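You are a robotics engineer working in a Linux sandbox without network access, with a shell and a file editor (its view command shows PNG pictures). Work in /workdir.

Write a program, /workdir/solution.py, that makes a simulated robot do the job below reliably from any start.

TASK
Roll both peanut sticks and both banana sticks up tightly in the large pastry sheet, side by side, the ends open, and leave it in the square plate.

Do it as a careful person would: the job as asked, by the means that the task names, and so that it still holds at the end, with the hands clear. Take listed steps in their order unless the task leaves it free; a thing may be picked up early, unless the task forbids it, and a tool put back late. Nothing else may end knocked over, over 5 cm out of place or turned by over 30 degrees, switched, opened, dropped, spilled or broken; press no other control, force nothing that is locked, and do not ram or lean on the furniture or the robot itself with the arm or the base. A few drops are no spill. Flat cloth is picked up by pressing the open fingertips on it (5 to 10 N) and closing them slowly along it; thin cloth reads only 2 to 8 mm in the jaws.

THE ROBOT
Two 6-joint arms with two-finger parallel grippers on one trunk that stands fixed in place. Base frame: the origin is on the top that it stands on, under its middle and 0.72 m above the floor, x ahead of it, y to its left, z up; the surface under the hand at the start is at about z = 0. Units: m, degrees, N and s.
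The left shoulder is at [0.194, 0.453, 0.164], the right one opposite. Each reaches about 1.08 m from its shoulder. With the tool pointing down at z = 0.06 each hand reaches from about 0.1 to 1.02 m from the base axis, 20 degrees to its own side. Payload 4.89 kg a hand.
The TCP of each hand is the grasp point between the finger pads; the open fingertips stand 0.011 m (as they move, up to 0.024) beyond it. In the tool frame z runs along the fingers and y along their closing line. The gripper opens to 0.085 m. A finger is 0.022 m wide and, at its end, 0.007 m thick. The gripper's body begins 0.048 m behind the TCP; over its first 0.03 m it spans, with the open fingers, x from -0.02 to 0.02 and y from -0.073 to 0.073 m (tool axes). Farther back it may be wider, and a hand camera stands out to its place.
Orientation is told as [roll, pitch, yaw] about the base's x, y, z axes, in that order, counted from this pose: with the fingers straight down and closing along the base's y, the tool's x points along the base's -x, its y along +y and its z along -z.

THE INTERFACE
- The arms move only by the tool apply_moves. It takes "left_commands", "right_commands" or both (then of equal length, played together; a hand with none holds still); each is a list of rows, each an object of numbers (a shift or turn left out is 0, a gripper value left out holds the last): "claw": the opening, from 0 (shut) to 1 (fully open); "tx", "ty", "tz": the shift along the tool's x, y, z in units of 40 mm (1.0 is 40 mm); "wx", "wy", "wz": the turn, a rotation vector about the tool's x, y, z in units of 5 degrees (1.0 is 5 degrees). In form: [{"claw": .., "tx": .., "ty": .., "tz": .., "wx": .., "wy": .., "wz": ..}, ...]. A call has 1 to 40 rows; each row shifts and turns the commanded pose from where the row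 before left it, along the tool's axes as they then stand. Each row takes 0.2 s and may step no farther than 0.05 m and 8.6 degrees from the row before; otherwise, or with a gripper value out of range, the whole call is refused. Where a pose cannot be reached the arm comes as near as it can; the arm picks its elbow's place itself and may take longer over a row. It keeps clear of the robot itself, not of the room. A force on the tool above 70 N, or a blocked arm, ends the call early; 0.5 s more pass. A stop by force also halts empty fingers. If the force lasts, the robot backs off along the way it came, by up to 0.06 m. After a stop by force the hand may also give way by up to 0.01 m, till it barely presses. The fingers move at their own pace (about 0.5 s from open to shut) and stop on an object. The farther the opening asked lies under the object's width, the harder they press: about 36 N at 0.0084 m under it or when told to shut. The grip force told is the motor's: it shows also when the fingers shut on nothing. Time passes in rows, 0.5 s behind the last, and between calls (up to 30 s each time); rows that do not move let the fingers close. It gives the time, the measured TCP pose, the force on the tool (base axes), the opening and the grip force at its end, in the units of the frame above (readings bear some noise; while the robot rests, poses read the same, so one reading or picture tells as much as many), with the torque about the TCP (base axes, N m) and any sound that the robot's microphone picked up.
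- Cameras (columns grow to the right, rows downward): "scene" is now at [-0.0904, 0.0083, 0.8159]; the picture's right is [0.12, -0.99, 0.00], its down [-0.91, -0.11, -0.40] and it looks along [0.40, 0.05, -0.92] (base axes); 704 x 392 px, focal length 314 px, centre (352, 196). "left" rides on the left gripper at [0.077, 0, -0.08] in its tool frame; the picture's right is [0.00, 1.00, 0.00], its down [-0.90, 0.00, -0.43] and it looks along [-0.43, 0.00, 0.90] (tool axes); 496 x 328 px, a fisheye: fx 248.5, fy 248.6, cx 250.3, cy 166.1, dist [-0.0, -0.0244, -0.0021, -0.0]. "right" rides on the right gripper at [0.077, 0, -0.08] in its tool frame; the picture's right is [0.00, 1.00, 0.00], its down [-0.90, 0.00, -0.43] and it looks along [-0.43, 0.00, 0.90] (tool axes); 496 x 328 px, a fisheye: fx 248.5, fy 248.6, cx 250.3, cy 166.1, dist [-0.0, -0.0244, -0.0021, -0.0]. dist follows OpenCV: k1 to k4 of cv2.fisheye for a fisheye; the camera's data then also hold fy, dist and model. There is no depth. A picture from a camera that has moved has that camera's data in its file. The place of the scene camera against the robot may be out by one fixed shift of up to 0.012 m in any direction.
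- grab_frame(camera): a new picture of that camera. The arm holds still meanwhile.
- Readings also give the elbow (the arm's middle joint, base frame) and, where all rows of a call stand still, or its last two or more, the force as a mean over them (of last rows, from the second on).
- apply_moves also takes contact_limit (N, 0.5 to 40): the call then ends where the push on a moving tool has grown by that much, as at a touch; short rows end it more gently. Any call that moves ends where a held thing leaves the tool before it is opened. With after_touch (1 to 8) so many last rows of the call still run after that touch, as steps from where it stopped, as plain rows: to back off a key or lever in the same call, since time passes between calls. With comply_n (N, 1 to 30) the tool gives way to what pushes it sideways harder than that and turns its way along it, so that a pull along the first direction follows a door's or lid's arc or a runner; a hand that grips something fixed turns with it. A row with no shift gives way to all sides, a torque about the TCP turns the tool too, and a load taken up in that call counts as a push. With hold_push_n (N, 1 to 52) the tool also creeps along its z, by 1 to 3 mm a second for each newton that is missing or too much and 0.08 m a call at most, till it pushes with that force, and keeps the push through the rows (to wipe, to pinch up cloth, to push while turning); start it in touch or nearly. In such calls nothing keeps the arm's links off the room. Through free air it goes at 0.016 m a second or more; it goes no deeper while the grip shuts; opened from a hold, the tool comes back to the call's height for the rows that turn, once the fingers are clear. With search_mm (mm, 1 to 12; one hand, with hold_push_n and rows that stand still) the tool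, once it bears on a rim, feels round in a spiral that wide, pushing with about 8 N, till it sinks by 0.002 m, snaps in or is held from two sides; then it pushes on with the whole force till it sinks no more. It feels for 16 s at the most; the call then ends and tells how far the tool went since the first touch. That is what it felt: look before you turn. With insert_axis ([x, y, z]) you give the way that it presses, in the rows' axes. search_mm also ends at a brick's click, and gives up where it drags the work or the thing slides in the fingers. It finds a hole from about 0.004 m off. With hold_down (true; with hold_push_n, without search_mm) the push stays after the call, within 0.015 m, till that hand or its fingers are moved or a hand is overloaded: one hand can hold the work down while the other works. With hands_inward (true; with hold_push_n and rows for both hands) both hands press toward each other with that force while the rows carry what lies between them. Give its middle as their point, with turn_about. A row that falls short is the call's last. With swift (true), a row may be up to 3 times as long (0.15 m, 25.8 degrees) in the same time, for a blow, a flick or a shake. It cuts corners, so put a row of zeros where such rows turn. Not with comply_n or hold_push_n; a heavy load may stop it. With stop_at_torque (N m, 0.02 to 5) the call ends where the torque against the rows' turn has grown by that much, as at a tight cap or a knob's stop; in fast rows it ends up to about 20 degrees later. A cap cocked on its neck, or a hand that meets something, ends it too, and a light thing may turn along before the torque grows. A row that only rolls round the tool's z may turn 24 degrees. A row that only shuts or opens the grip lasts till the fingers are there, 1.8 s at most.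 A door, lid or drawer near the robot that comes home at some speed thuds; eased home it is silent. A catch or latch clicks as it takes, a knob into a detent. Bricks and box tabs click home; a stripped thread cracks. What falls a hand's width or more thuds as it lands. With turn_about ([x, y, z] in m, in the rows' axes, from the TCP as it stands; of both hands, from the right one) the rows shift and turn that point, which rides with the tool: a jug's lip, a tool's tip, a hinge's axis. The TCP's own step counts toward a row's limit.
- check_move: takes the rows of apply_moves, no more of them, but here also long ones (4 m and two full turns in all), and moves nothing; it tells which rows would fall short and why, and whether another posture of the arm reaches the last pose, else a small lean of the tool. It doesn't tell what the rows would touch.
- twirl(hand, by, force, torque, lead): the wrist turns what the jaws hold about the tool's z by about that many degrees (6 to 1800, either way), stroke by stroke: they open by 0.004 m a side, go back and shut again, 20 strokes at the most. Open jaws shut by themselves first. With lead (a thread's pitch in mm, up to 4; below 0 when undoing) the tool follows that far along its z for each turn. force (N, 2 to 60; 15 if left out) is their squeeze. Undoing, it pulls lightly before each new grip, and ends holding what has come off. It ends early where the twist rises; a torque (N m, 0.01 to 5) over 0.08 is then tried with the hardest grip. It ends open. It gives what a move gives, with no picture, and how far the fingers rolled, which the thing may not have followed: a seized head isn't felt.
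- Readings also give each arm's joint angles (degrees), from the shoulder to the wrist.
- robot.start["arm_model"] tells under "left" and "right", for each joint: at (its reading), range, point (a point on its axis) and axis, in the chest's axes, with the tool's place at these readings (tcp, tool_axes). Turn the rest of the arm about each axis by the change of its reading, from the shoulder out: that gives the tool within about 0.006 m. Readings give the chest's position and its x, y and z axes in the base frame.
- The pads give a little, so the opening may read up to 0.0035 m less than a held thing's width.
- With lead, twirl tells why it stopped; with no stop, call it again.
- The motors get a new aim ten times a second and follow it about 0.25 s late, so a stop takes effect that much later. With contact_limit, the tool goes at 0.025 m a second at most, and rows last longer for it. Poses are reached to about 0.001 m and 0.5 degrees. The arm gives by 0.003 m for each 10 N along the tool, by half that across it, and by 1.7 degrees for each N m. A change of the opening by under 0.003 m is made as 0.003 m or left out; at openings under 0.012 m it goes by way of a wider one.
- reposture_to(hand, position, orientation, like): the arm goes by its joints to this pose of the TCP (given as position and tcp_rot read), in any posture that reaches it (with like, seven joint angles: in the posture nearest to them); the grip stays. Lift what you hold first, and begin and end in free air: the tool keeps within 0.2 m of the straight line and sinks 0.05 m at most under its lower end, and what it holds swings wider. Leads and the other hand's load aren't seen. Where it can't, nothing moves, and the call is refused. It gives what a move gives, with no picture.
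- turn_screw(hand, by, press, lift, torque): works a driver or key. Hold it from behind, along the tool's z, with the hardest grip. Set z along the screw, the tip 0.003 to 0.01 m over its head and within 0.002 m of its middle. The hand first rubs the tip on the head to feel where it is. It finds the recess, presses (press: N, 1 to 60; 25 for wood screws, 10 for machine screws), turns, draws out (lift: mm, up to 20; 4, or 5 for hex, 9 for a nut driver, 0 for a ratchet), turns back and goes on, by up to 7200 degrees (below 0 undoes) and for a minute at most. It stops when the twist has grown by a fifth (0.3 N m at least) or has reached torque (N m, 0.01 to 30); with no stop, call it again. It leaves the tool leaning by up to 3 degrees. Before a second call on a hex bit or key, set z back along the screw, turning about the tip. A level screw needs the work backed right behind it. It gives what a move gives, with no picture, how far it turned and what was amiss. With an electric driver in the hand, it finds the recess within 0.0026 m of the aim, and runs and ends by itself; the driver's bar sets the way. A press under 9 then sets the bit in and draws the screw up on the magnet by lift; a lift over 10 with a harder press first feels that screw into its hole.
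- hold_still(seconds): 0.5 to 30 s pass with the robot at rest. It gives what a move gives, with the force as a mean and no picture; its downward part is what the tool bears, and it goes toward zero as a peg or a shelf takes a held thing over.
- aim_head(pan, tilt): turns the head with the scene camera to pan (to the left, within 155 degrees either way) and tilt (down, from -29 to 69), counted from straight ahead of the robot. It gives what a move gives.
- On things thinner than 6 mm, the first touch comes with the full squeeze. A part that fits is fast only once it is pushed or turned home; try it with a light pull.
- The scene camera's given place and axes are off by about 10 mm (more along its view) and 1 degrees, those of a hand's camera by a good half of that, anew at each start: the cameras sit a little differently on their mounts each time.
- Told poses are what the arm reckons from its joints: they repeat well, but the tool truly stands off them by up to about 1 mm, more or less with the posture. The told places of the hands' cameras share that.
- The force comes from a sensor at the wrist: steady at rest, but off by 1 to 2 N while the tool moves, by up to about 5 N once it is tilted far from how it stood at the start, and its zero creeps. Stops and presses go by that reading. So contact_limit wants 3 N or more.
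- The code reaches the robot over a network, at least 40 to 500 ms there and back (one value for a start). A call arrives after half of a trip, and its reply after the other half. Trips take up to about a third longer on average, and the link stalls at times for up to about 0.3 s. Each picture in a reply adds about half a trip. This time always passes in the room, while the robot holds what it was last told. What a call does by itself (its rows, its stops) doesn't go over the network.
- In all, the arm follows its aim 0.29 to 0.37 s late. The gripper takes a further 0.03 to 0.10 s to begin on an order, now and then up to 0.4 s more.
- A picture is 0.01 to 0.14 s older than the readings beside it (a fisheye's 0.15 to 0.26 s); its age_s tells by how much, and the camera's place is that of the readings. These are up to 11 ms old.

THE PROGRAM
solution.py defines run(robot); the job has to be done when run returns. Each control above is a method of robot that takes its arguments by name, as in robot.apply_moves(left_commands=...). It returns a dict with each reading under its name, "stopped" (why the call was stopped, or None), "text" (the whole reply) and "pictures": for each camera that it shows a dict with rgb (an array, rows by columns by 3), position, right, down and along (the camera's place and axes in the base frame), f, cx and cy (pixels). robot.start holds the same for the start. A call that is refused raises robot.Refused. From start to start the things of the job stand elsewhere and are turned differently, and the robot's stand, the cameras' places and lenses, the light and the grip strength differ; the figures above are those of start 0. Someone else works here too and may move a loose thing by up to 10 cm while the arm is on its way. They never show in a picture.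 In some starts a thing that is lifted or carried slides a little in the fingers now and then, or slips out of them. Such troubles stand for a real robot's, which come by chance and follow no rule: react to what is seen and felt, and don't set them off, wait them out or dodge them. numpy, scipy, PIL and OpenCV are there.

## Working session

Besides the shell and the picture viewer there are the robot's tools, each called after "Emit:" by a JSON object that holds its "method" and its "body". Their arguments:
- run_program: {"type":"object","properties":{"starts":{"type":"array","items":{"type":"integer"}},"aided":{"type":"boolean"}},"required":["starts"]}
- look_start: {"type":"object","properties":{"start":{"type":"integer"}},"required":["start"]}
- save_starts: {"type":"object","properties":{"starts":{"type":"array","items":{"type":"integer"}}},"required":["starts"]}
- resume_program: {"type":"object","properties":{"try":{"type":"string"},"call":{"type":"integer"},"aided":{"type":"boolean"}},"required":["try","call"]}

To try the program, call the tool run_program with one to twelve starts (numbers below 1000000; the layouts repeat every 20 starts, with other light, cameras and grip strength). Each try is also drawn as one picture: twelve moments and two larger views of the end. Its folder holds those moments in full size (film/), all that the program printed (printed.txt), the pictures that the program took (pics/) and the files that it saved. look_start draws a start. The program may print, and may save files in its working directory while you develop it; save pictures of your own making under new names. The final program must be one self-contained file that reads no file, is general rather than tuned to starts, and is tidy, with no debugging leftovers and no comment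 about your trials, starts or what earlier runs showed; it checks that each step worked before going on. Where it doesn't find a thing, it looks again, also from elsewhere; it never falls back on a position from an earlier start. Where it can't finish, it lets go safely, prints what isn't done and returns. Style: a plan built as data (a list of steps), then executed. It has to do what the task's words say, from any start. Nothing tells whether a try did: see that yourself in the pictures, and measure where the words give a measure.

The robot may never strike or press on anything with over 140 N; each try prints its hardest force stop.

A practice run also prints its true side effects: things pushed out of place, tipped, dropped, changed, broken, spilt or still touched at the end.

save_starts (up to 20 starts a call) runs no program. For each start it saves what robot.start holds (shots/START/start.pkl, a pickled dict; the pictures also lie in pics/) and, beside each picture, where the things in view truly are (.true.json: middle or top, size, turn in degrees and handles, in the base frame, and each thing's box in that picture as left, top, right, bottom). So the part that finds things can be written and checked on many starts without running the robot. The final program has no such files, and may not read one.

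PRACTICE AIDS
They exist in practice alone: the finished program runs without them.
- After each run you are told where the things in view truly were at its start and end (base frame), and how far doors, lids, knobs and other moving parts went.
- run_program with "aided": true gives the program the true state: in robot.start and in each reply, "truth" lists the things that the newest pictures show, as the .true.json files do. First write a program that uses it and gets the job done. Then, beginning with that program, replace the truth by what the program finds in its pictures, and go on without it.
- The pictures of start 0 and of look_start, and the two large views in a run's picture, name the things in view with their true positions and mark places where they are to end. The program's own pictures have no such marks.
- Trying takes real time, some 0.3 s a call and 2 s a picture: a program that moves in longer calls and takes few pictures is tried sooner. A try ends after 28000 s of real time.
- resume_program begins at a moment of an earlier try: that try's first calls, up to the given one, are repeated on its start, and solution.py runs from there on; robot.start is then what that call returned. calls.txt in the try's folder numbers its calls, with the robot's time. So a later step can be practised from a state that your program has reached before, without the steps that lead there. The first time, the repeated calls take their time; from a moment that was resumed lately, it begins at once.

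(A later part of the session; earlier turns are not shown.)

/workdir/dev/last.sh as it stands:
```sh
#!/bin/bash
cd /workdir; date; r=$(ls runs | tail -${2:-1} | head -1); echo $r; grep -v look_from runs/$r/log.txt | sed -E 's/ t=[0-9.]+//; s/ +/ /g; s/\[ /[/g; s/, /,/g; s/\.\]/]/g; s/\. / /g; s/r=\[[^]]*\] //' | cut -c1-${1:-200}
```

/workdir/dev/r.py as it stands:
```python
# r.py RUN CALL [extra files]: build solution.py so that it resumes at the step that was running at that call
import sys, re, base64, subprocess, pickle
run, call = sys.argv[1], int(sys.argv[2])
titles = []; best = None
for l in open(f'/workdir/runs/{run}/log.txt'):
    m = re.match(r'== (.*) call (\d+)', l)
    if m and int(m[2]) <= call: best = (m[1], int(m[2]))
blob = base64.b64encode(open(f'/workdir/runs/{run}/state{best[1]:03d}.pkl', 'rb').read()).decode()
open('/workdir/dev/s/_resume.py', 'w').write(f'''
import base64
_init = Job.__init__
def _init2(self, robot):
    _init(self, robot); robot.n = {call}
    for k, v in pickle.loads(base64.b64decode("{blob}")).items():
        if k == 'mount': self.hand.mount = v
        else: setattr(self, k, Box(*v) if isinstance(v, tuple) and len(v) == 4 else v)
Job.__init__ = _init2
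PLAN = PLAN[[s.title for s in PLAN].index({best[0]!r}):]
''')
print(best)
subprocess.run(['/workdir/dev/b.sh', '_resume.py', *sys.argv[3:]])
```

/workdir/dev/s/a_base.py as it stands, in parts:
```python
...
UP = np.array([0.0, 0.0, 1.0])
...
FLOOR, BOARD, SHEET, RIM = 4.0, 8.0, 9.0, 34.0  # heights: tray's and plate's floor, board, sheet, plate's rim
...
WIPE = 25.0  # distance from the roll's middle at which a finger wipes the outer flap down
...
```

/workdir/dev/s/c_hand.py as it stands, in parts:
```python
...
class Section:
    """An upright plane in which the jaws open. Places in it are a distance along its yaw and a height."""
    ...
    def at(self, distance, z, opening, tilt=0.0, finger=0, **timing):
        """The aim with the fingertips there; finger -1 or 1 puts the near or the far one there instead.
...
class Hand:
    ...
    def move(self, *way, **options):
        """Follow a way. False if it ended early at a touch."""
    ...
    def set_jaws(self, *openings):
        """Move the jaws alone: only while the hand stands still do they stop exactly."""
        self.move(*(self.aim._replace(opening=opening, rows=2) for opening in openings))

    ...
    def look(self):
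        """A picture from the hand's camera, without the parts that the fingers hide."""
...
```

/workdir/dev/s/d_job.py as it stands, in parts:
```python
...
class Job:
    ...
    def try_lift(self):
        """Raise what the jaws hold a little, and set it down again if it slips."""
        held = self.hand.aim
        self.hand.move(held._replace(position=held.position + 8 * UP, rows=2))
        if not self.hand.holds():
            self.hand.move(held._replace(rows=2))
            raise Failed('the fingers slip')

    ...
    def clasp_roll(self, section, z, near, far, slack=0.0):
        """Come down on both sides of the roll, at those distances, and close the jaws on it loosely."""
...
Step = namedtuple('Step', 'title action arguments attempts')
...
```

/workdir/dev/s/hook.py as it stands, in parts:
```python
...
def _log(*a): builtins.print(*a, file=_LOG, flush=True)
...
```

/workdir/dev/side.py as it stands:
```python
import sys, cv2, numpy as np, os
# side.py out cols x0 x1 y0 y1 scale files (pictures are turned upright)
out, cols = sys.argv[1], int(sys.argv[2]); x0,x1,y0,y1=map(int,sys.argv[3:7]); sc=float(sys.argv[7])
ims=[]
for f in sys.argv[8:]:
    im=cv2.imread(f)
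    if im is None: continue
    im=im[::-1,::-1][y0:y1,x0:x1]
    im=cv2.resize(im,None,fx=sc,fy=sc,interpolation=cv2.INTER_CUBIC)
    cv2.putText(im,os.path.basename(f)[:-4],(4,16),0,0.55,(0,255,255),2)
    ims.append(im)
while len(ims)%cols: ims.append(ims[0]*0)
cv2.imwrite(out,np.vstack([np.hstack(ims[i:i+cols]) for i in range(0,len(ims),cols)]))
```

Emit:
{"method": "resume_program", "body": {"try": "053_start514", "call": 128, "aided": true}}

```text
start 514: the program ran to its end; ended at 234 s after 24 calls; force stops 0; side effects: none; picture: runs/061_start514/film.png
truly, at the start (base frame, m): plate top [0.43, -0.251, 0.004], turned 90.0 degrees; large pastry sheet middle [0.203, -0.035, 0.008], its own corners [[0.104, 0.028, 0.008], [0.103, -0.097, 0.008], [0.301, -0.098, 0.008], [0.302, 0.027, 0.008]], 100% lying open; peanut stick middle [0.193, 0.244, 0.012], turned 0.0 degrees; peanut stick middle [0.193, 0.203, 0.012], turned 0.0 degrees; banana stick middle [0.193, 0.162, 0.012], turned 0.0 degrees; banana stick middle [0.193, 0.121, 0.012], turned 0.0 degrees; peanut roll middle [0.569, -0.019, 0.009], turned 106.0 degrees; container lid middle [0.586, -0.013, 0.003], turned 88.0 degrees; wide bowl middle [0.412, -0.027, 0.041], turned 90.0 degrees; pastry wrapper middle [0.448, -0.012, 0.01], its own corners [[0.467, -0.032, 0.02], [0.458, 0.011, 0.027], [0.431, 0.007, 0.004], [0.431, -0.038, 0.004]], 93% lying open; pastry wrapper middle [0.433, -0.04, 0.011], its own corners [[0.46, -0.059, 0.022], [0.446, -0.015, 0.009], [0.405, -0.023, 0.008], [0.416, -0.061, 0.01]], 100% lying open; pastry wrapper middle [0.434, -0.027, 0.008], its own corners [[0.467, -0.043, 0.022], [0.449, -0.004, 0.011], [0.402, -0.012, 0.006], [0.414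, -0.051, 0.008]], 100% lying open; pastry wrapper middle [0.43, -0.034, 0.009], its own corners [[0.464, -0.052, 0.023], [0.443, -0.009, 0.008], [0.398, -0.016, 0.006], [0.412, -0.058, 0.008]], 100% lying open; pastry wrapper middle [0.431, -0.023, 0.007], its own corners [[0.466, -0.034, 0.02], [0.445, 0.006, 0.012], [0.395, -0.015, 0.005], [0.413, -0.05, 0.008]], 100% lying open; pastry wrapper middle [0.425, -0.051, 0.008], its own corners [[0.449, -0.067, 0.019], [0.451, -0.029, 0.006], [0.395, -0.035, 0.005], [0.404, -0.072, 0.01]], 100% lying open; pastry wrapper middle [0.419, -0.034, 0.01], its own corners [[0.455, -0.038, 0.014], [0.427, -0.003, 0.006], [0.385, -0.029, 0.006], [0.407, -0.066, 0.01]], 100% lying open
truly, at the end (base frame, m): large pastry sheet middle [0.424, -0.253, 0.026], its own corners [[0.45, -0.312, 0.027], [0.37, -0.224, 0.025], [0.397, -0.193, 0.023], [0.483, -0.283, 0.025]], 24% lying open; peanut stick middle [0.43, -0.248, 0.013], turned -46.0 degrees; peanut stick middle [0.418, -0.259, 0.013], turned -46.0 degrees; square plate middle [0.43, -0.251, 0.018], turned 90.0 degrees; peanut roll middle [0.464, -0.215, 0.009], turned 123.0 degrees; peanut roll middle [0.471, -0.204, 0.009], turned 123.0 degrees; peanut roll middle [0.48, -0.197, 0.009], turned 123.0 degrees; peanut roll middle [0.488, -0.191, 0.011], turned 126.0 degrees; wide bowl middle [0.412, -0.027, 0.041], turned 90.0 degrees; pastry wrapper middle [0.412, -0.036, 0.01], its own corners [[0.441, -0.046, 0.012], [0.425, -0.01, 0.008], [0.386, -0.023, 0.006], [0.403, -0.066, 0.01]], 100% lying open; pastry wrapper middle [0.419, -0.034, 0.01], its own corners [[0.455, -0.038, 0.014], [0.427, -0.003, 0.006], [0.385, -0.029, 0.006], [0.407, -0.066, 0.01]], 100%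 lying open; pastry wrapper middle [0.433, -0.04, 0.011], its own corners [[0.46, -0.059, 0.022], [0.446, -0.015, 0.009], [0.405, -0.023, 0.008], [0.416, -0.061, 0.01]], 100% lying open; pastry wrapper middle [0.43, -0.034, 0.009], its own corners [[0.464, -0.052, 0.023], [0.443, -0.009, 0.008], [0.398, -0.016, 0.006], [0.412, -0.058, 0.008]], 100% lying open; pastry wrapper middle [0.434, -0.027, 0.008], its own corners [[0.467, -0.043, 0.022], [0.449, -0.004, 0.011], [0.402, -0.012, 0.006], [0.414, -0.051, 0.008]], 100% lying open; pastry wrapper middle [0.431, -0.023, 0.007], its own corners [[0.466, -0.034, 0.02], [0.445, 0.006, 0.012], [0.395, -0.015, 0.005], [0.413, -0.05, 0.008]], 100% lying open; pastry wrapper middle [0.448, -0.012, 0.01], its own corners [[0.467, -0.032, 0.02], [0.458, 0.011, 0.027], [0.431, 0.007, 0.004], [0.431, -0.038, 0.004]], 93% lying open
The roll lies in the plate.
```

```bash
/workdir/dev/last.sh 200 2 | grep -E 'start|squeeze|try_lift|seen|!!|stopped|\[13[789]\] pic'; /workdir/dev/last.sh | grep -E 'start|squeeze|try_lift|seen|!!|stopped|\[13[789]\] pic'
```

```text
060_start514
 seen a closed roll B(205.1,-39.6,38 y0.1 128.0x43.1)
[136] squeeze l2 p=[203.2 -40.2 34.7] F=[0.5,-0.3,0.4] w=35.7 g=0.1 
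[137] squeeze l4 p=[203.3 -40.6 35.2] F=[0.2,0.5,-0.2] w=35.3 g=1.0 
[138] squeeze l4 p=[203.7 -41.6 36.3] F=[0.2,-1.3,4.3] w=32.9 g=6.9 
!! Could not put the roll in the plate: the jaws close too far.
[139] let_go l2 p=[203.5 -40.8 33.5] F=[0.2,-0.3,0.4] w=31.1 g=36.1 stopped in row 2 (left hand): the force on the tool changed by as much as was asked; the commanded pose now li
 seen a closed roll B(204.1,-38.7,38 y2.5 128.9x49.4)
[148] squeeze l2 p=[202.9 -41.3 35 ] F=[0.4,-0.1,1.2] w=36.0 g=1.3 
[149] squeeze l4 p=[203 -40.9 34.6] F=[0.2,-0.4,-0.1] w=34.3 g=7.1 
[151] try_lift l2 p=[203.3 -40.8 42.9] F=[0.3,-0.3,-1.5] w=34.3 g=7.5 
 seen a closed roll B(423.2,-254.9,34 y125.7 128.7x53.5)
 seen a closed roll B(423.2,-254.8,34 y125.6 128.7x53.7)
!! The roll lies in the plate.
061_start514
 seen a closed roll B(205.2,-39.7,38 y0.1 128.0x43.2)
[136] squeeze l2 p=[203.4 -41.4 34.3] F=[0.1,0.0,0.1] w=34.7 g=5.5 
[137] pic [[263,-61,30],[145,-61,29],[140,-21,28],[264,-19,27]]
[138] try_lift l2 p=[203.3 -41.3 42 ] F=[0.1,-0.3,-1.4] w=34.7 g=5.9 
 seen a closed roll B(426.1,-254.4,34 y132.2 128.3x42.6)
 seen a closed roll B(426.2,-254.4,34 y132.2 128.3x42.7)
!! The roll lies in the plate.
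```

```bash
cd /workdir; dev/last.sh 220 2; python3 dev/side.py /tmp/a.png 4 130 370 60 260 1.6 runs/059_*/v*endview.png runs/060_*/v*endview.png runs/061_*/v*endview.png $(ls runs/060_*/v*inspect.png | tail -1)
```

```text
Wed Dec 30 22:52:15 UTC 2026
060_start514
== put the roll in the plate call 128
[131] pic [[264,-61,31],[144,-61,29],[140,-19,29],[264,-16,28]]
 seen a closed roll B(205.1,-39.6,38 y0.1 128.0x43.1)
[132] clasp_roll l3 p=[202.3 -43.1 69.3] F=[0.9,0.0,0.1] w=53.2 g=0.1 
[133] descend l8 p=[203.4 -42.6 32.8] F=[0.1,0.1,0.8] w=53.2 g=0.1 
[134] clasp_roll l3 p=[203.2 -40.2 34.6] F=[0.3,-0.2,0.1] w=45.1 g=0.0 
[135] clasp_roll l2 p=[203.2 -40.2 34.7] F=[0.3,-0.3,0.3] w=35.7 g=0.3 
[136] squeeze l2 p=[203.2 -40.2 34.7] F=[0.5,-0.3,0.4] w=35.7 g=0.1 
[137] squeeze l4 p=[203.3 -40.6 35.2] F=[0.2,0.5,-0.2] w=35.3 g=1.0 
[138] squeeze l4 p=[203.7 -41.6 36.3] F=[0.2,-1.3,4.3] w=32.9 g=6.9 
!! Could not put the roll in the plate: the jaws close too far.
[139] let_go l2 p=[203.5 -40.8 33.5] F=[0.2,-0.3,0.4] w=31.1 g=36.1 stopped in row 2 (left hand): the force on the tool changed by as much as was asked; the commanded pose now li
[140] let_go l8 p=[204.1 -41.1 109.5] F=[0.3,0.0,-0.2] w=41.3 g=0.0 
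[143] pic [[258,-58,40],[139,-46,35],[138,-20,40],[260,-14,35]]
 seen a closed roll B(204.1,-38.7,38 y2.5 128.9x49.4)
[144] clasp_roll l3 p=[203.3 -38.6 66.2] F=[0.3,0.0,0.3] w=61.2 g=0.0 
[145] descend l8 p=[203.5 -38.7 29.9] F=[0.4,0.1,0.6] w=61.2 g=0.1 
[146] clasp_roll l5 p=[202.9 -41.3 34.6] F=[0.4,0.1,-0.1] w=45.5 g=0.1 
[147] clasp_roll l2 p=[202.9 -41.3 35.1] F=[0.5,-0.1,1.4] w=36.0 g=1.8 
[148] squeeze l2 p=[202.9 -41.3 35 ] F=[0.4,-0.1,1.2] w=36.0 g=1.3 
[149] squeeze l4 p=[203 -40.9 34.6] F=[0.2,-0.4,-0.1] w=34.3 g=7.1 
[150] pic [[255,-62,33],[139,-43,30],[144,-17,38],[260,-18,31]]
[151] try_lift l2 p=[203.3 -40.8 42.9] F=[0.3,-0.3,-1.5] w=34.3 g=7.5 
[152] carry_roll l12 p=[423.6 -253.6 83.9] F=[0.5,0.5,-1.3] w=34.3 g=7.1 
[153] pic [[443,-307,82],[378,-209,81],[401,-194,86],[479,-281,82]]
[154] carry_roll l1 p=[423.9 -253.9 63.2] F=[0.3,0.3,-0.7] w=34.3 g=7.4 
[155] descend l7 p=[423.8 -253.7 31.1] F=[0.3,0.0,-0.7] w=34.3 g=7.2 
[156] release_roll l7 p=[425.2 -252.5 78.8] F=[0.3,0.2,-0.7] w=60.5 g=0.0 
[159] pic [[444,-306,29],[380,-208,26],[400,-192,34],[480,-283,28]]
 seen a closed roll B(423.2,-254.9,34 y125.7 128.7x53.5)
== leave the roll tightly closed call 159
[162] pic [[444,-306,29],[380,-208,26],[400,-192,34],[480,-283,28]]
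 seen a closed roll B(423.2,-254.8,34 y125.6 128.7x53.7)
!! The roll lies in the plate.
[165] pic [[444,-306,29],[380,-208,26],[400,-192,34],[480,-283,28]] p[430 -248 13]y-46/90 p[419 -261 13]y-46/180
```

View /tmp/a.png

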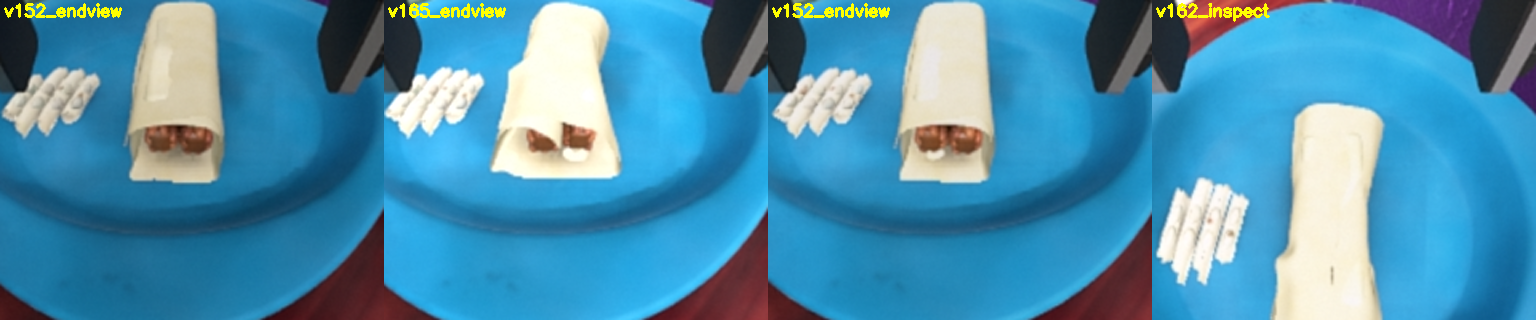

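```bash
cd /workdir; for pat in 'shift_sticks l8' 'clasp_pile l2 .* w=3' 'clasp_roll l5' 'clasp_roll l4 .* w=3' 'release_roll' 'wind l1[02]' 'scoop l[67]'; do echo "$pat: " $(cat runs/05[023]_*/log.txt | grep -E "$pat" | sed -E 's/.* w=([0-9.]+) g=([0-9.]+).*/\1/' | sort -n | uniq -c | awk '{printf "%s(%s) ", $2, $1}'); done; echo; cat runs/05[023]_*/log.txt | awk '/== lay the peanut/{k="P"} /== lay the banana/{k="B"} /== press/{k="C"} /== wind/{k=""} /squeeze l3/{if(k!=""){match($0,/w=[0-9.]+ g=[0-9.]+/); printf "%s:%s  ", k, substr($0,RSTART,RLENGTH)}} END{print ""}' | sed 's/w=//g; s/ g=/\//g'; ls dev
```

```text
shift_sticks l8:  33.5(2) 33.6(4) 33.7(1) 33.8(1) 33.9(3) 34.0(16) 34.1(3) 34.3(12) 34.4(8) 34.5(1) 34.6(1)
clasp_pile l2 .* w=3:  35.6(2) 35.9(1) 36.0(12) 36.3(3) 36.4(5) 36.5(1) 36.7(2)
clasp_roll l5:  34.8(1) 35.2(1) 35.3(2) 35.7(1) 36.0(2) 36.4(4) 36.5(1) 36.7(2) 37.1(1) 37.2(3) 37.6(1) 37.7(2) 38.0(4) 38.1(6) 38.4(11) 38.5(8)
clasp_roll l4 .* w=3:  35.5(1) 36.7(1) 37.6(1) 37.7(2) 37.9(1) 38.0(1) 38.1(2) 38.4(12) 38.5(4)
release_roll:  59.5(5) 59.6(4) 59.8(7) 59.9(1) 60.0(10) 60.1(12) 60.3(6) 60.4(7) 60.5(18) 60.7(1) 60.8(4)
wind l1[02]:  13.6(6) 13.7(2) 13.9(7) 14.0(13) 14.1(4) 14.3(7) 14.4(7)
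scoop l[67]:  21.6(7) 21.7(4) 21.8(2) 21.9(1) 22.0(12) 22.1(6) 22.3(6) 22.4(15)

P:32.4/3.7  B:31.2/3.7  C:32.9/0.8  C:32.4/3.9  P:32.6/3.8  B:31.1/4.0  C:32.6/1.6  P:32.4/4.2  B:31.2/3.3  C:32.4/1.7  P:32.5/3.4  B:31.1/3.2  C:32.9/1.7  P:32.3/2.8  B:31.6/2.9  C:32.3/1.3  P:32.3/3.7  B:31.7/3.1  C:33.2/4.0  P:32.4/4.7  B:31.2/5.0  C:32.4/3.1  P:32.4/2.8  B:31.2/3.6  C:32.8/1.2  P:32.3/1.9  B:31.6/2.7  C:32.8/1.9  P:32.4/2.2  B:31.2/3.3  C:32.9/1.3  P:32.4/5.1  B:31.2/3.5  C:32.4/2.3  P:32.5/3.0  B:31.5/2.1  C:32.9/1.2  P:32.3/2.6  B:31.3/3.1  C:32.6/0.9  C:32.3/2.6  P:32.3/3.9  B:31.7/3.4  C:32.3/2.8  P:32.5/3.1  B:31.3/4.7  C:32.9/2.1  P:32.4/4.7  B:30.8/3.8  C:32.4/1.7  P:32.4/3.2  B:31.2/3.0  C:32.8/2.3  P:32.3/2.6  B:31.2/3.0  C:32.8/1.0  P:32.3/4.0  B:31.2/3.0  C:32.8/0.9  C:32.3/2.7  P:32.5/3.3  B:31.6/3.3  C:32.9/0.4  C:32.5/5.6  P:32.5/3.4  B:31.6/2.5  C:32.8/0.9  C:32.5/3.8  P:32.4/3.6  B:31.2/3.1  C:32.8/1.4  P:32.4/3.7  B:31.2/2.9  C:32.9/0.0  C:32.4/4.2  P:32.4/4.7  B:31.7/3.2  C:32.8/2.7  P:32.5/3.7  B:31.5/2.7  C:32.5/2.4  P:32.5/4.4  B:31.5/3.7  C:32.9/1.9  
b.sh
brief.py
cam.py
e1.py
e10.py
e11.py
e12.py
e13.py
e14.py
e15.py
e16.py
e17.py
e18.py
e19.py
e2.py
e20.py
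e21.py
e22.py
e23.py
e24.py
e25.py
e26.py
e27.py
e28.py
e29.py
e3.py
e4.py
e5.py
e6.py
e7.py
e8.py
e9.py
ends.sh
endview.py
g1.py
g2.py
g3.py
g4.py
g5.py
g6.py
g7.py
l.sh
last.sh
lib.py
lip.py
log.sh
mk.sh
ops.py
p
pile.py
r.py
s
s_046
s_050
s_053
sheet.py
side.py
stk.py
sum.py
tm.py
two.sh
v.sh
```

```bash
cd /workdir; cat > dev/s/x1.py <<'EOF'

def _probe(job):
    hand = job.hand
    section = Section(job.roll.centre, job.roll.yaw + 90)
    job.clasp_roll(section, BOARD + 7, 28, WIPE, 12)
    for h in (7, 7, 6, 5, 4, 3, 2):
        hand.move(section.at(0, BOARD + h, 35)._replace(opening=40, rows=3))
        hand.move(section.at(0, BOARD + h, 35)._replace(opening=32.8, rows=3))
        _log('height', h)
        if h in (7, 4, 2) or hand.width < 34: hand.look()
        if hand.width < 33.5: break
        hand.set_jaws(40)
PLAN = [Step('probe', _probe, (), 1)]
EOF
python3 dev/r.py 053_start514 128 x1.py
```

```text
1256 ../../solution.py
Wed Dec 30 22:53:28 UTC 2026
('put the roll in the plate', 128)
```

Emit:
{"method": "resume_program", "body": {"try": "053_start514", "call": 128, "aided": true}}

```text
start 514: the program ran to its end; ended at 247 s after 29 calls; force stops 0; side effects: big wrapper is still touched; picture: runs/062_start514/film.png
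truly, at the start (base frame, m): plate top [0.43, -0.251, 0.004], turned 90.0 degrees; large pastry sheet middle [0.203, -0.035, 0.008], its own corners [[0.104, 0.028, 0.008], [0.103, -0.097, 0.008], [0.301, -0.098, 0.008], [0.302, 0.027, 0.008]], 100% lying open; peanut stick middle [0.193, 0.244, 0.012], turned 0.0 degrees; peanut stick middle [0.193, 0.203, 0.012], turned 0.0 degrees; banana stick middle [0.193, 0.162, 0.012], turned 0.0 degrees; banana stick middle [0.193, 0.121, 0.012], turned 0.0 degrees; peanut roll middle [0.569, -0.019, 0.009], turned 106.0 degrees; container lid middle [0.586, -0.013, 0.003], turned 88.0 degrees; wide bowl middle [0.412, -0.027, 0.041], turned 90.0 degrees; pastry wrapper middle [0.448, -0.012, 0.01], its own corners [[0.467, -0.032, 0.02], [0.458, 0.011, 0.027], [0.431, 0.007, 0.004], [0.431, -0.038, 0.004]], 93% lying open; pastry wrapper middle [0.433, -0.04, 0.011], its own corners [[0.46, -0.059, 0.022], [0.446, -0.015, 0.009], [0.405, -0.023, 0.008], [0.416, -0.061, 0.01]], 100% lying open; pastry wrapper middle [0.434, -0.027, 0.008], its own corners [[0.467, -0.043, 0.022], [0.449, -0.004, 0.011], [0.402, -0.012, 0.006], [0.414, -0.051, 0.008]], 100% lying open; pastry wrapper middle [0.43, -0.034, 0.009], its own corners [[0.464, -0.052, 0.023], [0.443, -0.009, 0.008], [0.398, -0.016, 0.006], [0.412, -0.058, 0.008]], 100% lying open; pastry wrapper middle [0.431, -0.023, 0.007], its own corners [[0.466, -0.034, 0.02], [0.445, 0.006, 0.012], [0.395, -0.015, 0.005], [0.413, -0.05, 0.008]], 100% lying open; pastry wrapper middle [0.425, -0.051, 0.008], its own corners [[0.449, -0.067, 0.019], [0.451, -0.029, 0.006], [0.395, -0.035, 0.005], [0.404, -0.072, 0.01]], 100% lying open; pastry wrapper middle [0.419, -0.034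, 0.01], its own corners [[0.455, -0.038, 0.014], [0.427, -0.003, 0.006], [0.385, -0.029, 0.006], [0.407, -0.066, 0.01]], 100% lying open
truly, at the end (base frame, m): plate top [0.43, -0.251, 0.004], turned 90.0 degrees; large pastry sheet middle [0.204, -0.041, 0.03], its own corners [[0.265, -0.061, 0.031], [0.146, -0.063, 0.029], [0.142, -0.019, 0.028], [0.266, -0.017, 0.027]], 23% lying open; rolling board middle [0.203, -0.035, 0.004], turned -90.0 degrees; wide bowl middle [0.412, -0.027, 0.041], turned 90.0 degrees; pastry wrapper middle [0.412, -0.036, 0.01], its own corners [[0.441, -0.046, 0.012], [0.425, -0.01, 0.008], [0.386, -0.023, 0.006], [0.403, -0.066, 0.01]], 100% lying open; pastry wrapper middle [0.419, -0.034, 0.01], its own corners [[0.455, -0.038, 0.014], [0.427, -0.003, 0.006], [0.385, -0.029, 0.006], [0.407, -0.066, 0.01]], 100% lying open; filling tray middle [0.193, 0.182, 0.006], turned -90.0 degrees; pastry wrapper middle [0.431, -0.023, 0.007], its own corners [[0.466, -0.034, 0.02], [0.445, 0.006, 0.012], [0.395, -0.015, 0.005], [0.413, -0.05, 0.008]], 100% lying open; pastry wrapper middle [0.433, -0.04, 0.011], its own corners [[0.46, -0.059, 0.022], [0.446, -0.015, 0.009], [0.405, -0.023, 0.008], [0.416, -0.061, 0.01]], 100% lying open; pastry wrapper middle [0.434, -0.027, 0.008], its own corners [[0.467, -0.043, 0.022], [0.449, -0.004, 0.011], [0.402, -0.012, 0.006], [0.414, -0.051, 0.008]], 100% lying open; pastry wrapper middle [0.448, -0.012, 0.01], its own corners [[0.467, -0.032, 0.02], [0.458, 0.011, 0.027], [0.431, 0.007, 0.004], [0.431, -0.038, 0.004]], 93% lying open; ribbed bowl middle [0.42, 0.129, 0.041], turned 90.0 degrees; square plate middle [0.43, -0.251, 0.018], turned 90.0 degrees; peanut roll middle [0.464, -0.215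, 0.009], turned 123.0 degrees; peanut roll middle [0.471, -0.204, 0.009], turned 123.0 degrees; peanut roll middle [0.48, -0.197, 0.009], turned 123.0 degrees
The roll lies in the plate.
```

```bash
/workdir/dev/last.sh
```

```text
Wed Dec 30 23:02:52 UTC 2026
062_start514
== probe call 128
[129] clasp_roll l11 p=[202.4 -42.5 69.5] F=[0.5,-0.1,0.0] w=53.2 g=0.0 
[130] descend l7 p=[203.5 -43.3 35.2] F=[0.3,0.1,0.3] w=53.2 g=0.1 
[131] clasp_roll l3 p=[203.1 -41.3 37.5] F=[-0.2,-0.2,0.1] w=45.1 g=0.0 
[132] clasp_roll l2 p=[203.1 -41.3 37.5] F=[-0.3,-0.2,0.1] w=38.5 g=0.5 
[133] _probe l3 p=[203.1 -41.3 37.5] F=[0.3,-0.5,0.0] w=38.5 g=0.1 
[134] _probe l3 p=[203.1 -41.2 39.7] F=[0.3,3.0,5.5] w=34.7 g=13.7 
height 7
[135] pic [[264,-60,34],[144,-61,31],[140,-20,30],[263,-16,29]]
[136] _probe l2 p=[203.1 -40.8 40 ] F=[0.2,-0.3,0.1] w=39.9 g=0.1 
[137] _probe l3 p=[202.8 -41.7 35.9] F=[0.3,0.2,0.3] w=39.5 g=0.2 
[138] _probe l3 p=[203.1 -41.1 38.5] F=[-0.1,-0.4,0.5] w=34.3 g=14.2 
height 7
[139] pic [[264,-60,33],[145,-61,30],[140,-22,30],[264,-19,30]]
[140] _probe l2 p=[203.1 -41.1 38.4] F=[0.1,0.1,0.2] w=40.3 g=0.1 
[141] _probe l3 p=[203.3 -41.2 37.7] F=[0.1,0.0,0.1] w=40.3 g=0.0 
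[142] _probe l3 p=[203.3 -41.4 38 ] F=[0.1,-1.1,0.9] w=34.7 g=9.1 
height 6
[143] _probe l2 p=[203.2 -41.2 37.8] F=[0.0,0.3,-0.1] w=40.9 g=0.1 
[144] _probe l3 p=[203.4 -41.1 36.4] F=[0.2,-0.2,0.0] w=40.9 g=0.0 
[145] _probe l3 p=[203.4 -41.1 37.2] F=[0.2,0.1,0.6] w=34.3 g=13.6 
height 5
[146] _probe l2 p=[203.4 -41.2 36.2] F=[0.3,0.0,0.1] w=40.3 g=0.1 
[147] _probe l3 p=[203.4 -41.1 36.2] F=[0.4,-0.2,0.1] w=40.3 g=0.1 
[148] _probe l3 p=[203.3 -41 36.6] F=[0.2,1.2,5.2] w=34.3 g=13.6 
height 4
[149] pic [[264,-60,31],[145,-62,28],[140,-19,27],[263,-15,28]]
[150] _probe l2 p=[203.4 -41 36.6] F=[0.3,0.1,0.2] w=40.3 g=0.0 
[151] _probe l3 p=[201.9 -41.6 32.1] F=[0.2,-0.1,0.1] w=40.3 g=0.0 
[152] _probe l3 p=[203.7 -40.1 34.1] F=[-0.1,0.0,0.0] w=34.3 g=9.2 
height 3
[153] _probe l2 p=[203.6 -40.2 34.2] F=[0.0,-0.4,0.2] w=40.3 g=0.0 
[154] _probe l3 p=[203.2 -41.3 33.7] F=[0.4,-0.5,0.2] w=40.3 g=0.2 
[155] _probe l3 p=[203.1 -41.3 34 ] F=[0.5,0.1,0.3] w=34.3 g=13.1 
height 2
[156] pic [[265,-61,30],[146,-62,29],[142,-20,27],[265,-18,27]]
[157] _probe l2 p=[203.1 -41.3 34 ] F=[0.5,-0.1,0.0] w=40.3 g=0.1 
!! The roll lies in the plate.
```

```bash
cd /workdir; cat > dev/s/x1.py <<'EOF'

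def _probe(job):
    hand = job.hand
    section = Section(job.roll.centre, job.roll.yaw + 90)
    job.clasp_roll(section, BOARD + 7, 28, WIPE, 12)
    hand.set_jaws(33.3)
    job.try_lift()
    hand.move(hand.aim._replace(position=hand.aim.position + 30 * UP, rows=2))
    hand.look()
PLAN = [Step('probe', _probe, (), 1)]
EOF
python3 dev/r.py 053_start514 128 x1.py
```

```text
1253 ../../solution.py
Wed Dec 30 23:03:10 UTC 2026
('put the roll in the plate', 128)
```

Emit:
{"method": "resume_program", "body": {"try": "053_start514", "call": 128, "aided": true}}

```text
start 514: the program ran to its end; ended at 216 s after 8 calls; force stops 0; side effects: big wrapper is still touched; picture: runs/063_start514/film.png
truly, at the start (base frame, m): plate top [0.43, -0.251, 0.004], turned 90.0 degrees; large pastry sheet middle [0.203, -0.035, 0.008], its own corners [[0.104, 0.028, 0.008], [0.103, -0.097, 0.008], [0.301, -0.098, 0.008], [0.302, 0.027, 0.008]], 100% lying open; peanut stick middle [0.193, 0.244, 0.012], turned 0.0 degrees; peanut stick middle [0.193, 0.203, 0.012], turned 0.0 degrees; banana stick middle [0.193, 0.162, 0.012], turned 0.0 degrees; banana stick middle [0.193, 0.121, 0.012], turned 0.0 degrees; peanut roll middle [0.569, -0.019, 0.009], turned 106.0 degrees; container lid middle [0.586, -0.013, 0.003], turned 88.0 degrees; wide bowl middle [0.412, -0.027, 0.041], turned 90.0 degrees; pastry wrapper middle [0.448, -0.012, 0.01], its own corners [[0.467, -0.032, 0.02], [0.458, 0.011, 0.027], [0.431, 0.007, 0.004], [0.431, -0.038, 0.004]], 93% lying open; pastry wrapper middle [0.433, -0.04, 0.011], its own corners [[0.46, -0.059, 0.022], [0.446, -0.015, 0.009], [0.405, -0.023, 0.008], [0.416, -0.061, 0.01]], 100% lying open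; pastry wrapper middle [0.434, -0.027, 0.008], its own corners [[0.467, -0.043, 0.022], [0.449, -0.004, 0.011], [0.402, -0.012, 0.006], [0.414, -0.051, 0.008]], 100% lying open; pastry wrapper middle [0.43, -0.034, 0.009], its own corners [[0.464, -0.052, 0.023], [0.443, -0.009, 0.008], [0.398, -0.016, 0.006], [0.412, -0.058, 0.008]], 100% lying open; pastry wrapper middle [0.431, -0.023, 0.007], its own corners [[0.466, -0.034, 0.02], [0.445, 0.006, 0.012], [0.395, -0.015, 0.005], [0.413, -0.05, 0.008]], 100% lying open; pastry wrapper middle [0.425, -0.051, 0.008], its own corners [[0.449, -0.067, 0.019], [0.451, -0.029, 0.006], [0.395, -0.035, 0.005], [0.404, -0.072, 0.01]], 100% lying open; pastry wrapper middle [0.419, -0.034, 0.01], its own corners [[0.455, -0.038, 0.014], [0.427, -0.003, 0.006], [0.385, -0.029, 0.006], [0.407, -0.066, 0.01]], 100% lying open
truly, at the end (base frame, m): plate top [0.43, -0.251, 0.004], turned 90.0 degrees; large pastry sheet middle [0.203, -0.041, 0.068], its own corners [[0.263, -0.06, 0.069], [0.144, -0.062, 0.068], [0.14, -0.02, 0.067], [0.264, -0.019, 0.066]], 22% lying open; rolling board middle [0.203, -0.035, 0.004], turned -90.0 degrees; wide bowl middle [0.412, -0.027, 0.041], turned 90.0 degrees; pastry wrapper middle [0.419, -0.034, 0.01], its own corners [[0.455, -0.038, 0.014], [0.427, -0.003, 0.006], [0.385, -0.029, 0.006], [0.407, -0.066, 0.01]], 100% lying open; filling tray middle [0.193, 0.182, 0.006], turned -90.0 degrees; pastry wrapper middle [0.433, -0.04, 0.011], its own corners [[0.46, -0.059, 0.022], [0.446, -0.015, 0.009], [0.405, -0.023, 0.008], [0.416, -0.061, 0.01]], 100% lying open; pastry wrapper middle [0.431, -0.023, 0.007], its own corners [[0.466, -0.034, 0.02], [0.445, 0.006, 0.012], [0.395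, -0.015, 0.005], [0.413, -0.05, 0.008]], 100% lying open; pastry wrapper middle [0.434, -0.027, 0.008], its own corners [[0.467, -0.043, 0.022], [0.449, -0.004, 0.011], [0.402, -0.012, 0.006], [0.414, -0.051, 0.008]], 100% lying open; pastry wrapper middle [0.448, -0.012, 0.01], its own corners [[0.467, -0.032, 0.02], [0.458, 0.011, 0.027], [0.431, 0.007, 0.004], [0.431, -0.038, 0.004]], 93% lying open; ribbed bowl middle [0.42, 0.129, 0.041], turned 90.0 degrees; square plate middle [0.43, -0.251, 0.018], turned 90.0 degrees; peanut roll middle [0.464, -0.215, 0.009], turned 123.0 degrees; peanut roll middle [0.471, -0.204, 0.009], turned 123.0 degrees; peanut roll middle [0.48, -0.197, 0.009], turned 123.0 degrees; peanut roll middle [0.488, -0.191, 0.011], turned 126.0 degrees
The roll lies in the plate.
```

Emit:
{"method": "resume_program", "body": {"try": "053_start514", "call": 128, "aided": true}}

```text
start 514: the program ran to its end; ended at 216 s after 8 calls; force stops 0; side effects: peanutstick is still touched; big wrapper is still touched; picture: runs/064_start514/film.png
truly, at the start (base frame, m): plate top [0.43, -0.251, 0.004], turned 90.0 degrees; large pastry sheet middle [0.203, -0.035, 0.008], its own corners [[0.104, 0.028, 0.008], [0.103, -0.097, 0.008], [0.301, -0.098, 0.008], [0.302, 0.027, 0.008]], 100% lying open; peanut stick middle [0.193, 0.244, 0.012], turned 0.0 degrees; peanut stick middle [0.193, 0.203, 0.012], turned 0.0 degrees; banana stick middle [0.193, 0.162, 0.012], turned 0.0 degrees; banana stick middle [0.193, 0.121, 0.012], turned 0.0 degrees; peanut roll middle [0.569, -0.019, 0.009], turned 106.0 degrees; container lid middle [0.586, -0.013, 0.003], turned 88.0 degrees; wide bowl middle [0.412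, -0.027, 0.041], turned 90.0 degrees; pastry wrapper middle [0.448, -0.012, 0.01], its own corners [[0.467, -0.032, 0.02], [0.458, 0.011, 0.027], [0.431, 0.007, 0.004], [0.431, -0.038, 0.004]], 93% lying open; pastry wrapper middle [0.433, -0.04, 0.011], its own corners [[0.46, -0.059, 0.022], [0.446, -0.015, 0.009], [0.405, -0.023, 0.008], [0.416, -0.061, 0.01]], 100% lying open; pastry wrapper middle [0.434, -0.027, 0.008], its own corners [[0.467, -0.043, 0.022], [0.449, -0.004, 0.011], [0.402, -0.012, 0.006], [0.414, -0.051, 0.008]], 100% lying open; pastry wrapper middle [0.43, -0.034, 0.009], its own corners [[0.464, -0.052, 0.023], [0.443, -0.009, 0.008], [0.398, -0.016, 0.006], [0.412, -0.058, 0.008]], 100% lying open; pastry wrapper middle [0.431, -0.023, 0.007], its own corners [[0.466, -0.034, 0.02], [0.445, 0.006, 0.012], [0.395, -0.015, 0.005], [0.413, -0.05, 0.008]], 100% lying open; pastry wrapper middle [0.425, -0.051, 0.008], its own corners [[0.449, -0.067, 0.019], [0.451, -0.029, 0.006], [0.395, -0.035, 0.005], [0.404, -0.072, 0.01]], 100% lying open; pastry wrapper middle [0.419, -0.034, 0.01], its own corners [[0.455, -0.038, 0.014], [0.427, -0.003, 0.006], [0.385, -0.029, 0.006], [0.407, -0.066, 0.01]], 100% lying open
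truly, at the end (base frame, m): plate top [0.43, -0.251, 0.004], turned 90.0 degrees; large pastry sheet middle [0.203, -0.043, 0.073], its own corners [[0.266, -0.05, 0.077], [0.145, -0.056, 0.071], [0.142, -0.025, 0.082], [0.265, -0.023, 0.089]], 21% lying open; peanut stick middle [0.203, -0.034, 0.057], turned 1.0 degrees; peanut stick middle [0.202, -0.05, 0.053], turned 1.0 degrees; rolling board middle [0.203, -0.035, 0.004], turned -90.0 degrees; wide bowl middle [0.412, -0.027, 0.041], turned 90.0 degrees; pastry wrapper middle [0.419, -0.034, 0.01], its own corners [[0.455, -0.038, 0.014], [0.427, -0.003, 0.006], [0.385, -0.029, 0.006], [0.407, -0.066, 0.01]], 100% lying open; filling tray middle [0.193, 0.182, 0.006], turned -90.0 degrees; pastry wrapper middle [0.433, -0.04, 0.011], its own corners [[0.46, -0.059, 0.022], [0.446, -0.015, 0.009], [0.405, -0.023, 0.008], [0.416, -0.061, 0.01]], 100% lying open; pastry wrapper middle [0.431, -0.023, 0.007], its own corners [[0.466, -0.034, 0.02], [0.445, 0.006, 0.012], [0.395, -0.015, 0.005], [0.413, -0.05, 0.008]], 100% lying open; pastry wrapper middle [0.434, -0.027, 0.008], its own corners [[0.467, -0.043, 0.022], [0.449, -0.004, 0.011], [0.402, -0.012, 0.006], [0.414, -0.051, 0.008]], 100% lying open; pastry wrapper middle [0.448, -0.012, 0.01], its own corners [[0.467, -0.032, 0.02], [0.458, 0.011, 0.027], [0.431, 0.007, 0.004], [0.431, -0.038, 0.004]], 93% lying open; ribbed bowl middle [0.42, 0.129, 0.041], turned 90.0 degrees; square plate middle [0.43, -0.251, 0.018], turned 90.0 degrees; peanut roll middle [0.464, -0.215, 0.009], turned 123.0 degrees; peanut roll middle [0.471, -0.204, 0.009], turned 123.0 degrees
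The roll lies in the plate.
```

Emit:
{"method": "resume_program", "body": {"try": "053_start514", "call": 128, "aided": true}}

```text
start 514: the program ran to its end; ended at 216 s after 8 calls; force stops 0; side effects: big wrapper is still touched; picture: runs/065_start514/film.png
truly, at the start (base frame, m): plate top [0.43, -0.251, 0.004], turned 90.0 degrees; large pastry sheet middle [0.203, -0.035, 0.008], its own corners [[0.104, 0.028, 0.008], [0.103, -0.097, 0.008], [0.301, -0.098, 0.008], [0.302, 0.027, 0.008]], 100% lying open; peanut stick middle [0.193, 0.244, 0.012], turned 0.0 degrees; peanut stick middle [0.193, 0.203, 0.012], turned 0.0 degrees; banana stick middle [0.193, 0.162, 0.012], turned 0.0 degrees; banana stick middle [0.193, 0.121, 0.012], turned 0.0 degrees; peanut roll middle [0.569, -0.019, 0.009], turned 106.0 degrees; container lid middle [0.586, -0.013, 0.003], turned 88.0 degrees; wide bowl middle [0.412, -0.027, 0.041], turned 90.0 degrees; pastry wrapper middle [0.448, -0.012, 0.01], its own corners [[0.467, -0.032, 0.02], [0.458, 0.011, 0.027], [0.431, 0.007, 0.004], [0.431, -0.038, 0.004]], 93% lying open; pastry wrapper middle [0.433, -0.04, 0.011], its own corners [[0.46, -0.059, 0.022], [0.446, -0.015, 0.009], [0.405, -0.023, 0.008], [0.416, -0.061, 0.01]], 100% lying open; pastry wrapper middle [0.434, -0.027, 0.008], its own corners [[0.467, -0.043, 0.022], [0.449, -0.004, 0.011], [0.402, -0.012, 0.006], [0.414, -0.051, 0.008]], 100% lying open; pastry wrapper middle [0.43, -0.034, 0.009], its own corners [[0.464, -0.052, 0.023], [0.443, -0.009, 0.008], [0.398, -0.016, 0.006], [0.412, -0.058, 0.008]], 100% lying open; pastry wrapper middle [0.431, -0.023, 0.007], its own corners [[0.466, -0.034, 0.02],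 [0.445, 0.006, 0.012], [0.395, -0.015, 0.005], [0.413, -0.05, 0.008]], 100% lying open; pastry wrapper middle [0.425, -0.051, 0.008], its own corners [[0.449, -0.067, 0.019], [0.451, -0.029, 0.006], [0.395, -0.035, 0.005], [0.404, -0.072, 0.01]], 100% lying open; pastry wrapper middle [0.419, -0.034, 0.01], its own corners [[0.455, -0.038, 0.014], [0.427, -0.003, 0.006], [0.385, -0.029, 0.006], [0.407, -0.066, 0.01]], 100% lying open
truly, at the end (base frame, m): plate top [0.43, -0.251, 0.004], turned 90.0 degrees; large pastry sheet middle [0.203, -0.041, 0.068], its own corners [[0.263, -0.06, 0.069], [0.144, -0.062, 0.068], [0.14, -0.02, 0.067], [0.264, -0.019, 0.066]], 22% lying open; rolling board middle [0.203, -0.035, 0.004], turned -90.0 degrees; wide bowl middle [0.412, -0.027, 0.041], turned 90.0 degrees; pastry wrapper middle [0.419, -0.034, 0.01], its own corners [[0.455, -0.038, 0.014], [0.427, -0.003, 0.006], [0.385, -0.029, 0.006], [0.407, -0.066, 0.01]], 100% lying open; filling tray middle [0.193, 0.182, 0.006], turned -90.0 degrees; pastry wrapper middle [0.433, -0.04, 0.011], its own corners [[0.46, -0.059, 0.022], [0.446, -0.015, 0.009], [0.405, -0.023, 0.008], [0.416, -0.061, 0.01]], 100% lying open; pastry wrapper middle [0.431, -0.023, 0.007], its own corners [[0.466, -0.034, 0.02], [0.445, 0.006, 0.012], [0.395, -0.015, 0.005], [0.413, -0.05, 0.008]], 100% lying open; pastry wrapper middle [0.434, -0.027, 0.008], its own corners [[0.467, -0.043, 0.022], [0.449, -0.004, 0.011], [0.402, -0.012, 0.006], [0.414, -0.051, 0.008]], 100% lying open; pastry wrapper middle [0.448, -0.012, 0.01], its own corners [[0.467, -0.032, 0.02], [0.458, 0.011, 0.027], [0.431, 0.007, 0.004], [0.431, -0.038, 0.004]], 93% lying open; ribbed bowl middle [0.42, 0.129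, 0.041], turned 90.0 degrees; square plate middle [0.43, -0.251, 0.018], turned 90.0 degrees; peanut roll middle [0.464, -0.215, 0.009], turned 123.0 degrees; peanut roll middle [0.471, -0.204, 0.009], turned 123.0 degrees; peanut roll middle [0.48, -0.197, 0.009], turned 123.0 degrees; peanut roll middle [0.488, -0.191, 0.011], turned 126.0 degrees
The roll lies in the plate.
```

```bash
for k in 3 2 1; do /workdir/dev/last.sh 200 $k | tail -7; done
```

```text
[131] clasp_roll l3 p=[203 -40.8 36.9] F=[0.2,-0.1,0.0] w=45.1 g=0.0 
[132] clasp_roll l2 p=[202.9 -40.8 37 ] F=[0.1,-0.2,0.3] w=35.7 g=0.6 
[133] _probe l2 p=[202.9 -40.9 37 ] F=[0.0,-0.4,0.3] w=34.7 g=10.1 
[134] try_lift l2 p=[202.7 -40.6 45 ] F=[0.5,-0.3,-1.7] w=34.3 g=9.9 
[135] _probe l2 p=[203.2 -41 75.1] F=[0.2,0.1,-1.5] w=34.7 g=9.9 
[136] pic [[263,-60,69],[144,-62,67],[140,-20,67],[264,-19,66]]
!! The roll lies in the plate.
[131] clasp_roll l3 p=[203.1 -41.3 37.5] F=[-0.2,-0.2,0.1] w=45.1 g=0.0 
[132] clasp_roll l2 p=[203.1 -41.3 37.5] F=[-0.3,-0.2,0.1] w=38.5 g=0.5 
[133] _probe l2 p=[202.9 -41.8 38.6] F=[0.1,-0.3,2.2] w=33.3 g=11.9 
[134] try_lift l2 p=[203 -41.6 44.8] F=[0.4,-0.2,-1.5] w=33.3 g=11.8 
[135] _probe l2 p=[203 -41.8 75.9] F=[0.5,-0.1,-1.3] w=33.3 g=12.1 
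[136] pic [[266,-50,77],[145,-56,71],[142,-25,82],[265,-23,89]]
!! The roll lies in the plate.
[131] clasp_roll l3 p=[203 -40.8 36.9] F=[0.2,-0.1,0.0] w=45.1 g=0.0 
[132] clasp_roll l2 p=[202.9 -40.8 37 ] F=[0.1,-0.2,0.3] w=35.7 g=0.6 
[133] _probe l2 p=[202.9 -40.9 37 ] F=[0.0,-0.4,0.3] w=34.7 g=10.1 
[134] try_lift l2 p=[202.7 -40.6 45 ] F=[0.5,-0.3,-1.7] w=34.3 g=9.9 
[135] _probe l2 p=[203.2 -41 75.1] F=[0.2,0.1,-1.5] w=34.7 g=9.9 
[136] pic [[263,-60,69],[144,-62,67],[140,-20,67],[264,-19,66]]
!! The roll lies in the plate.
```

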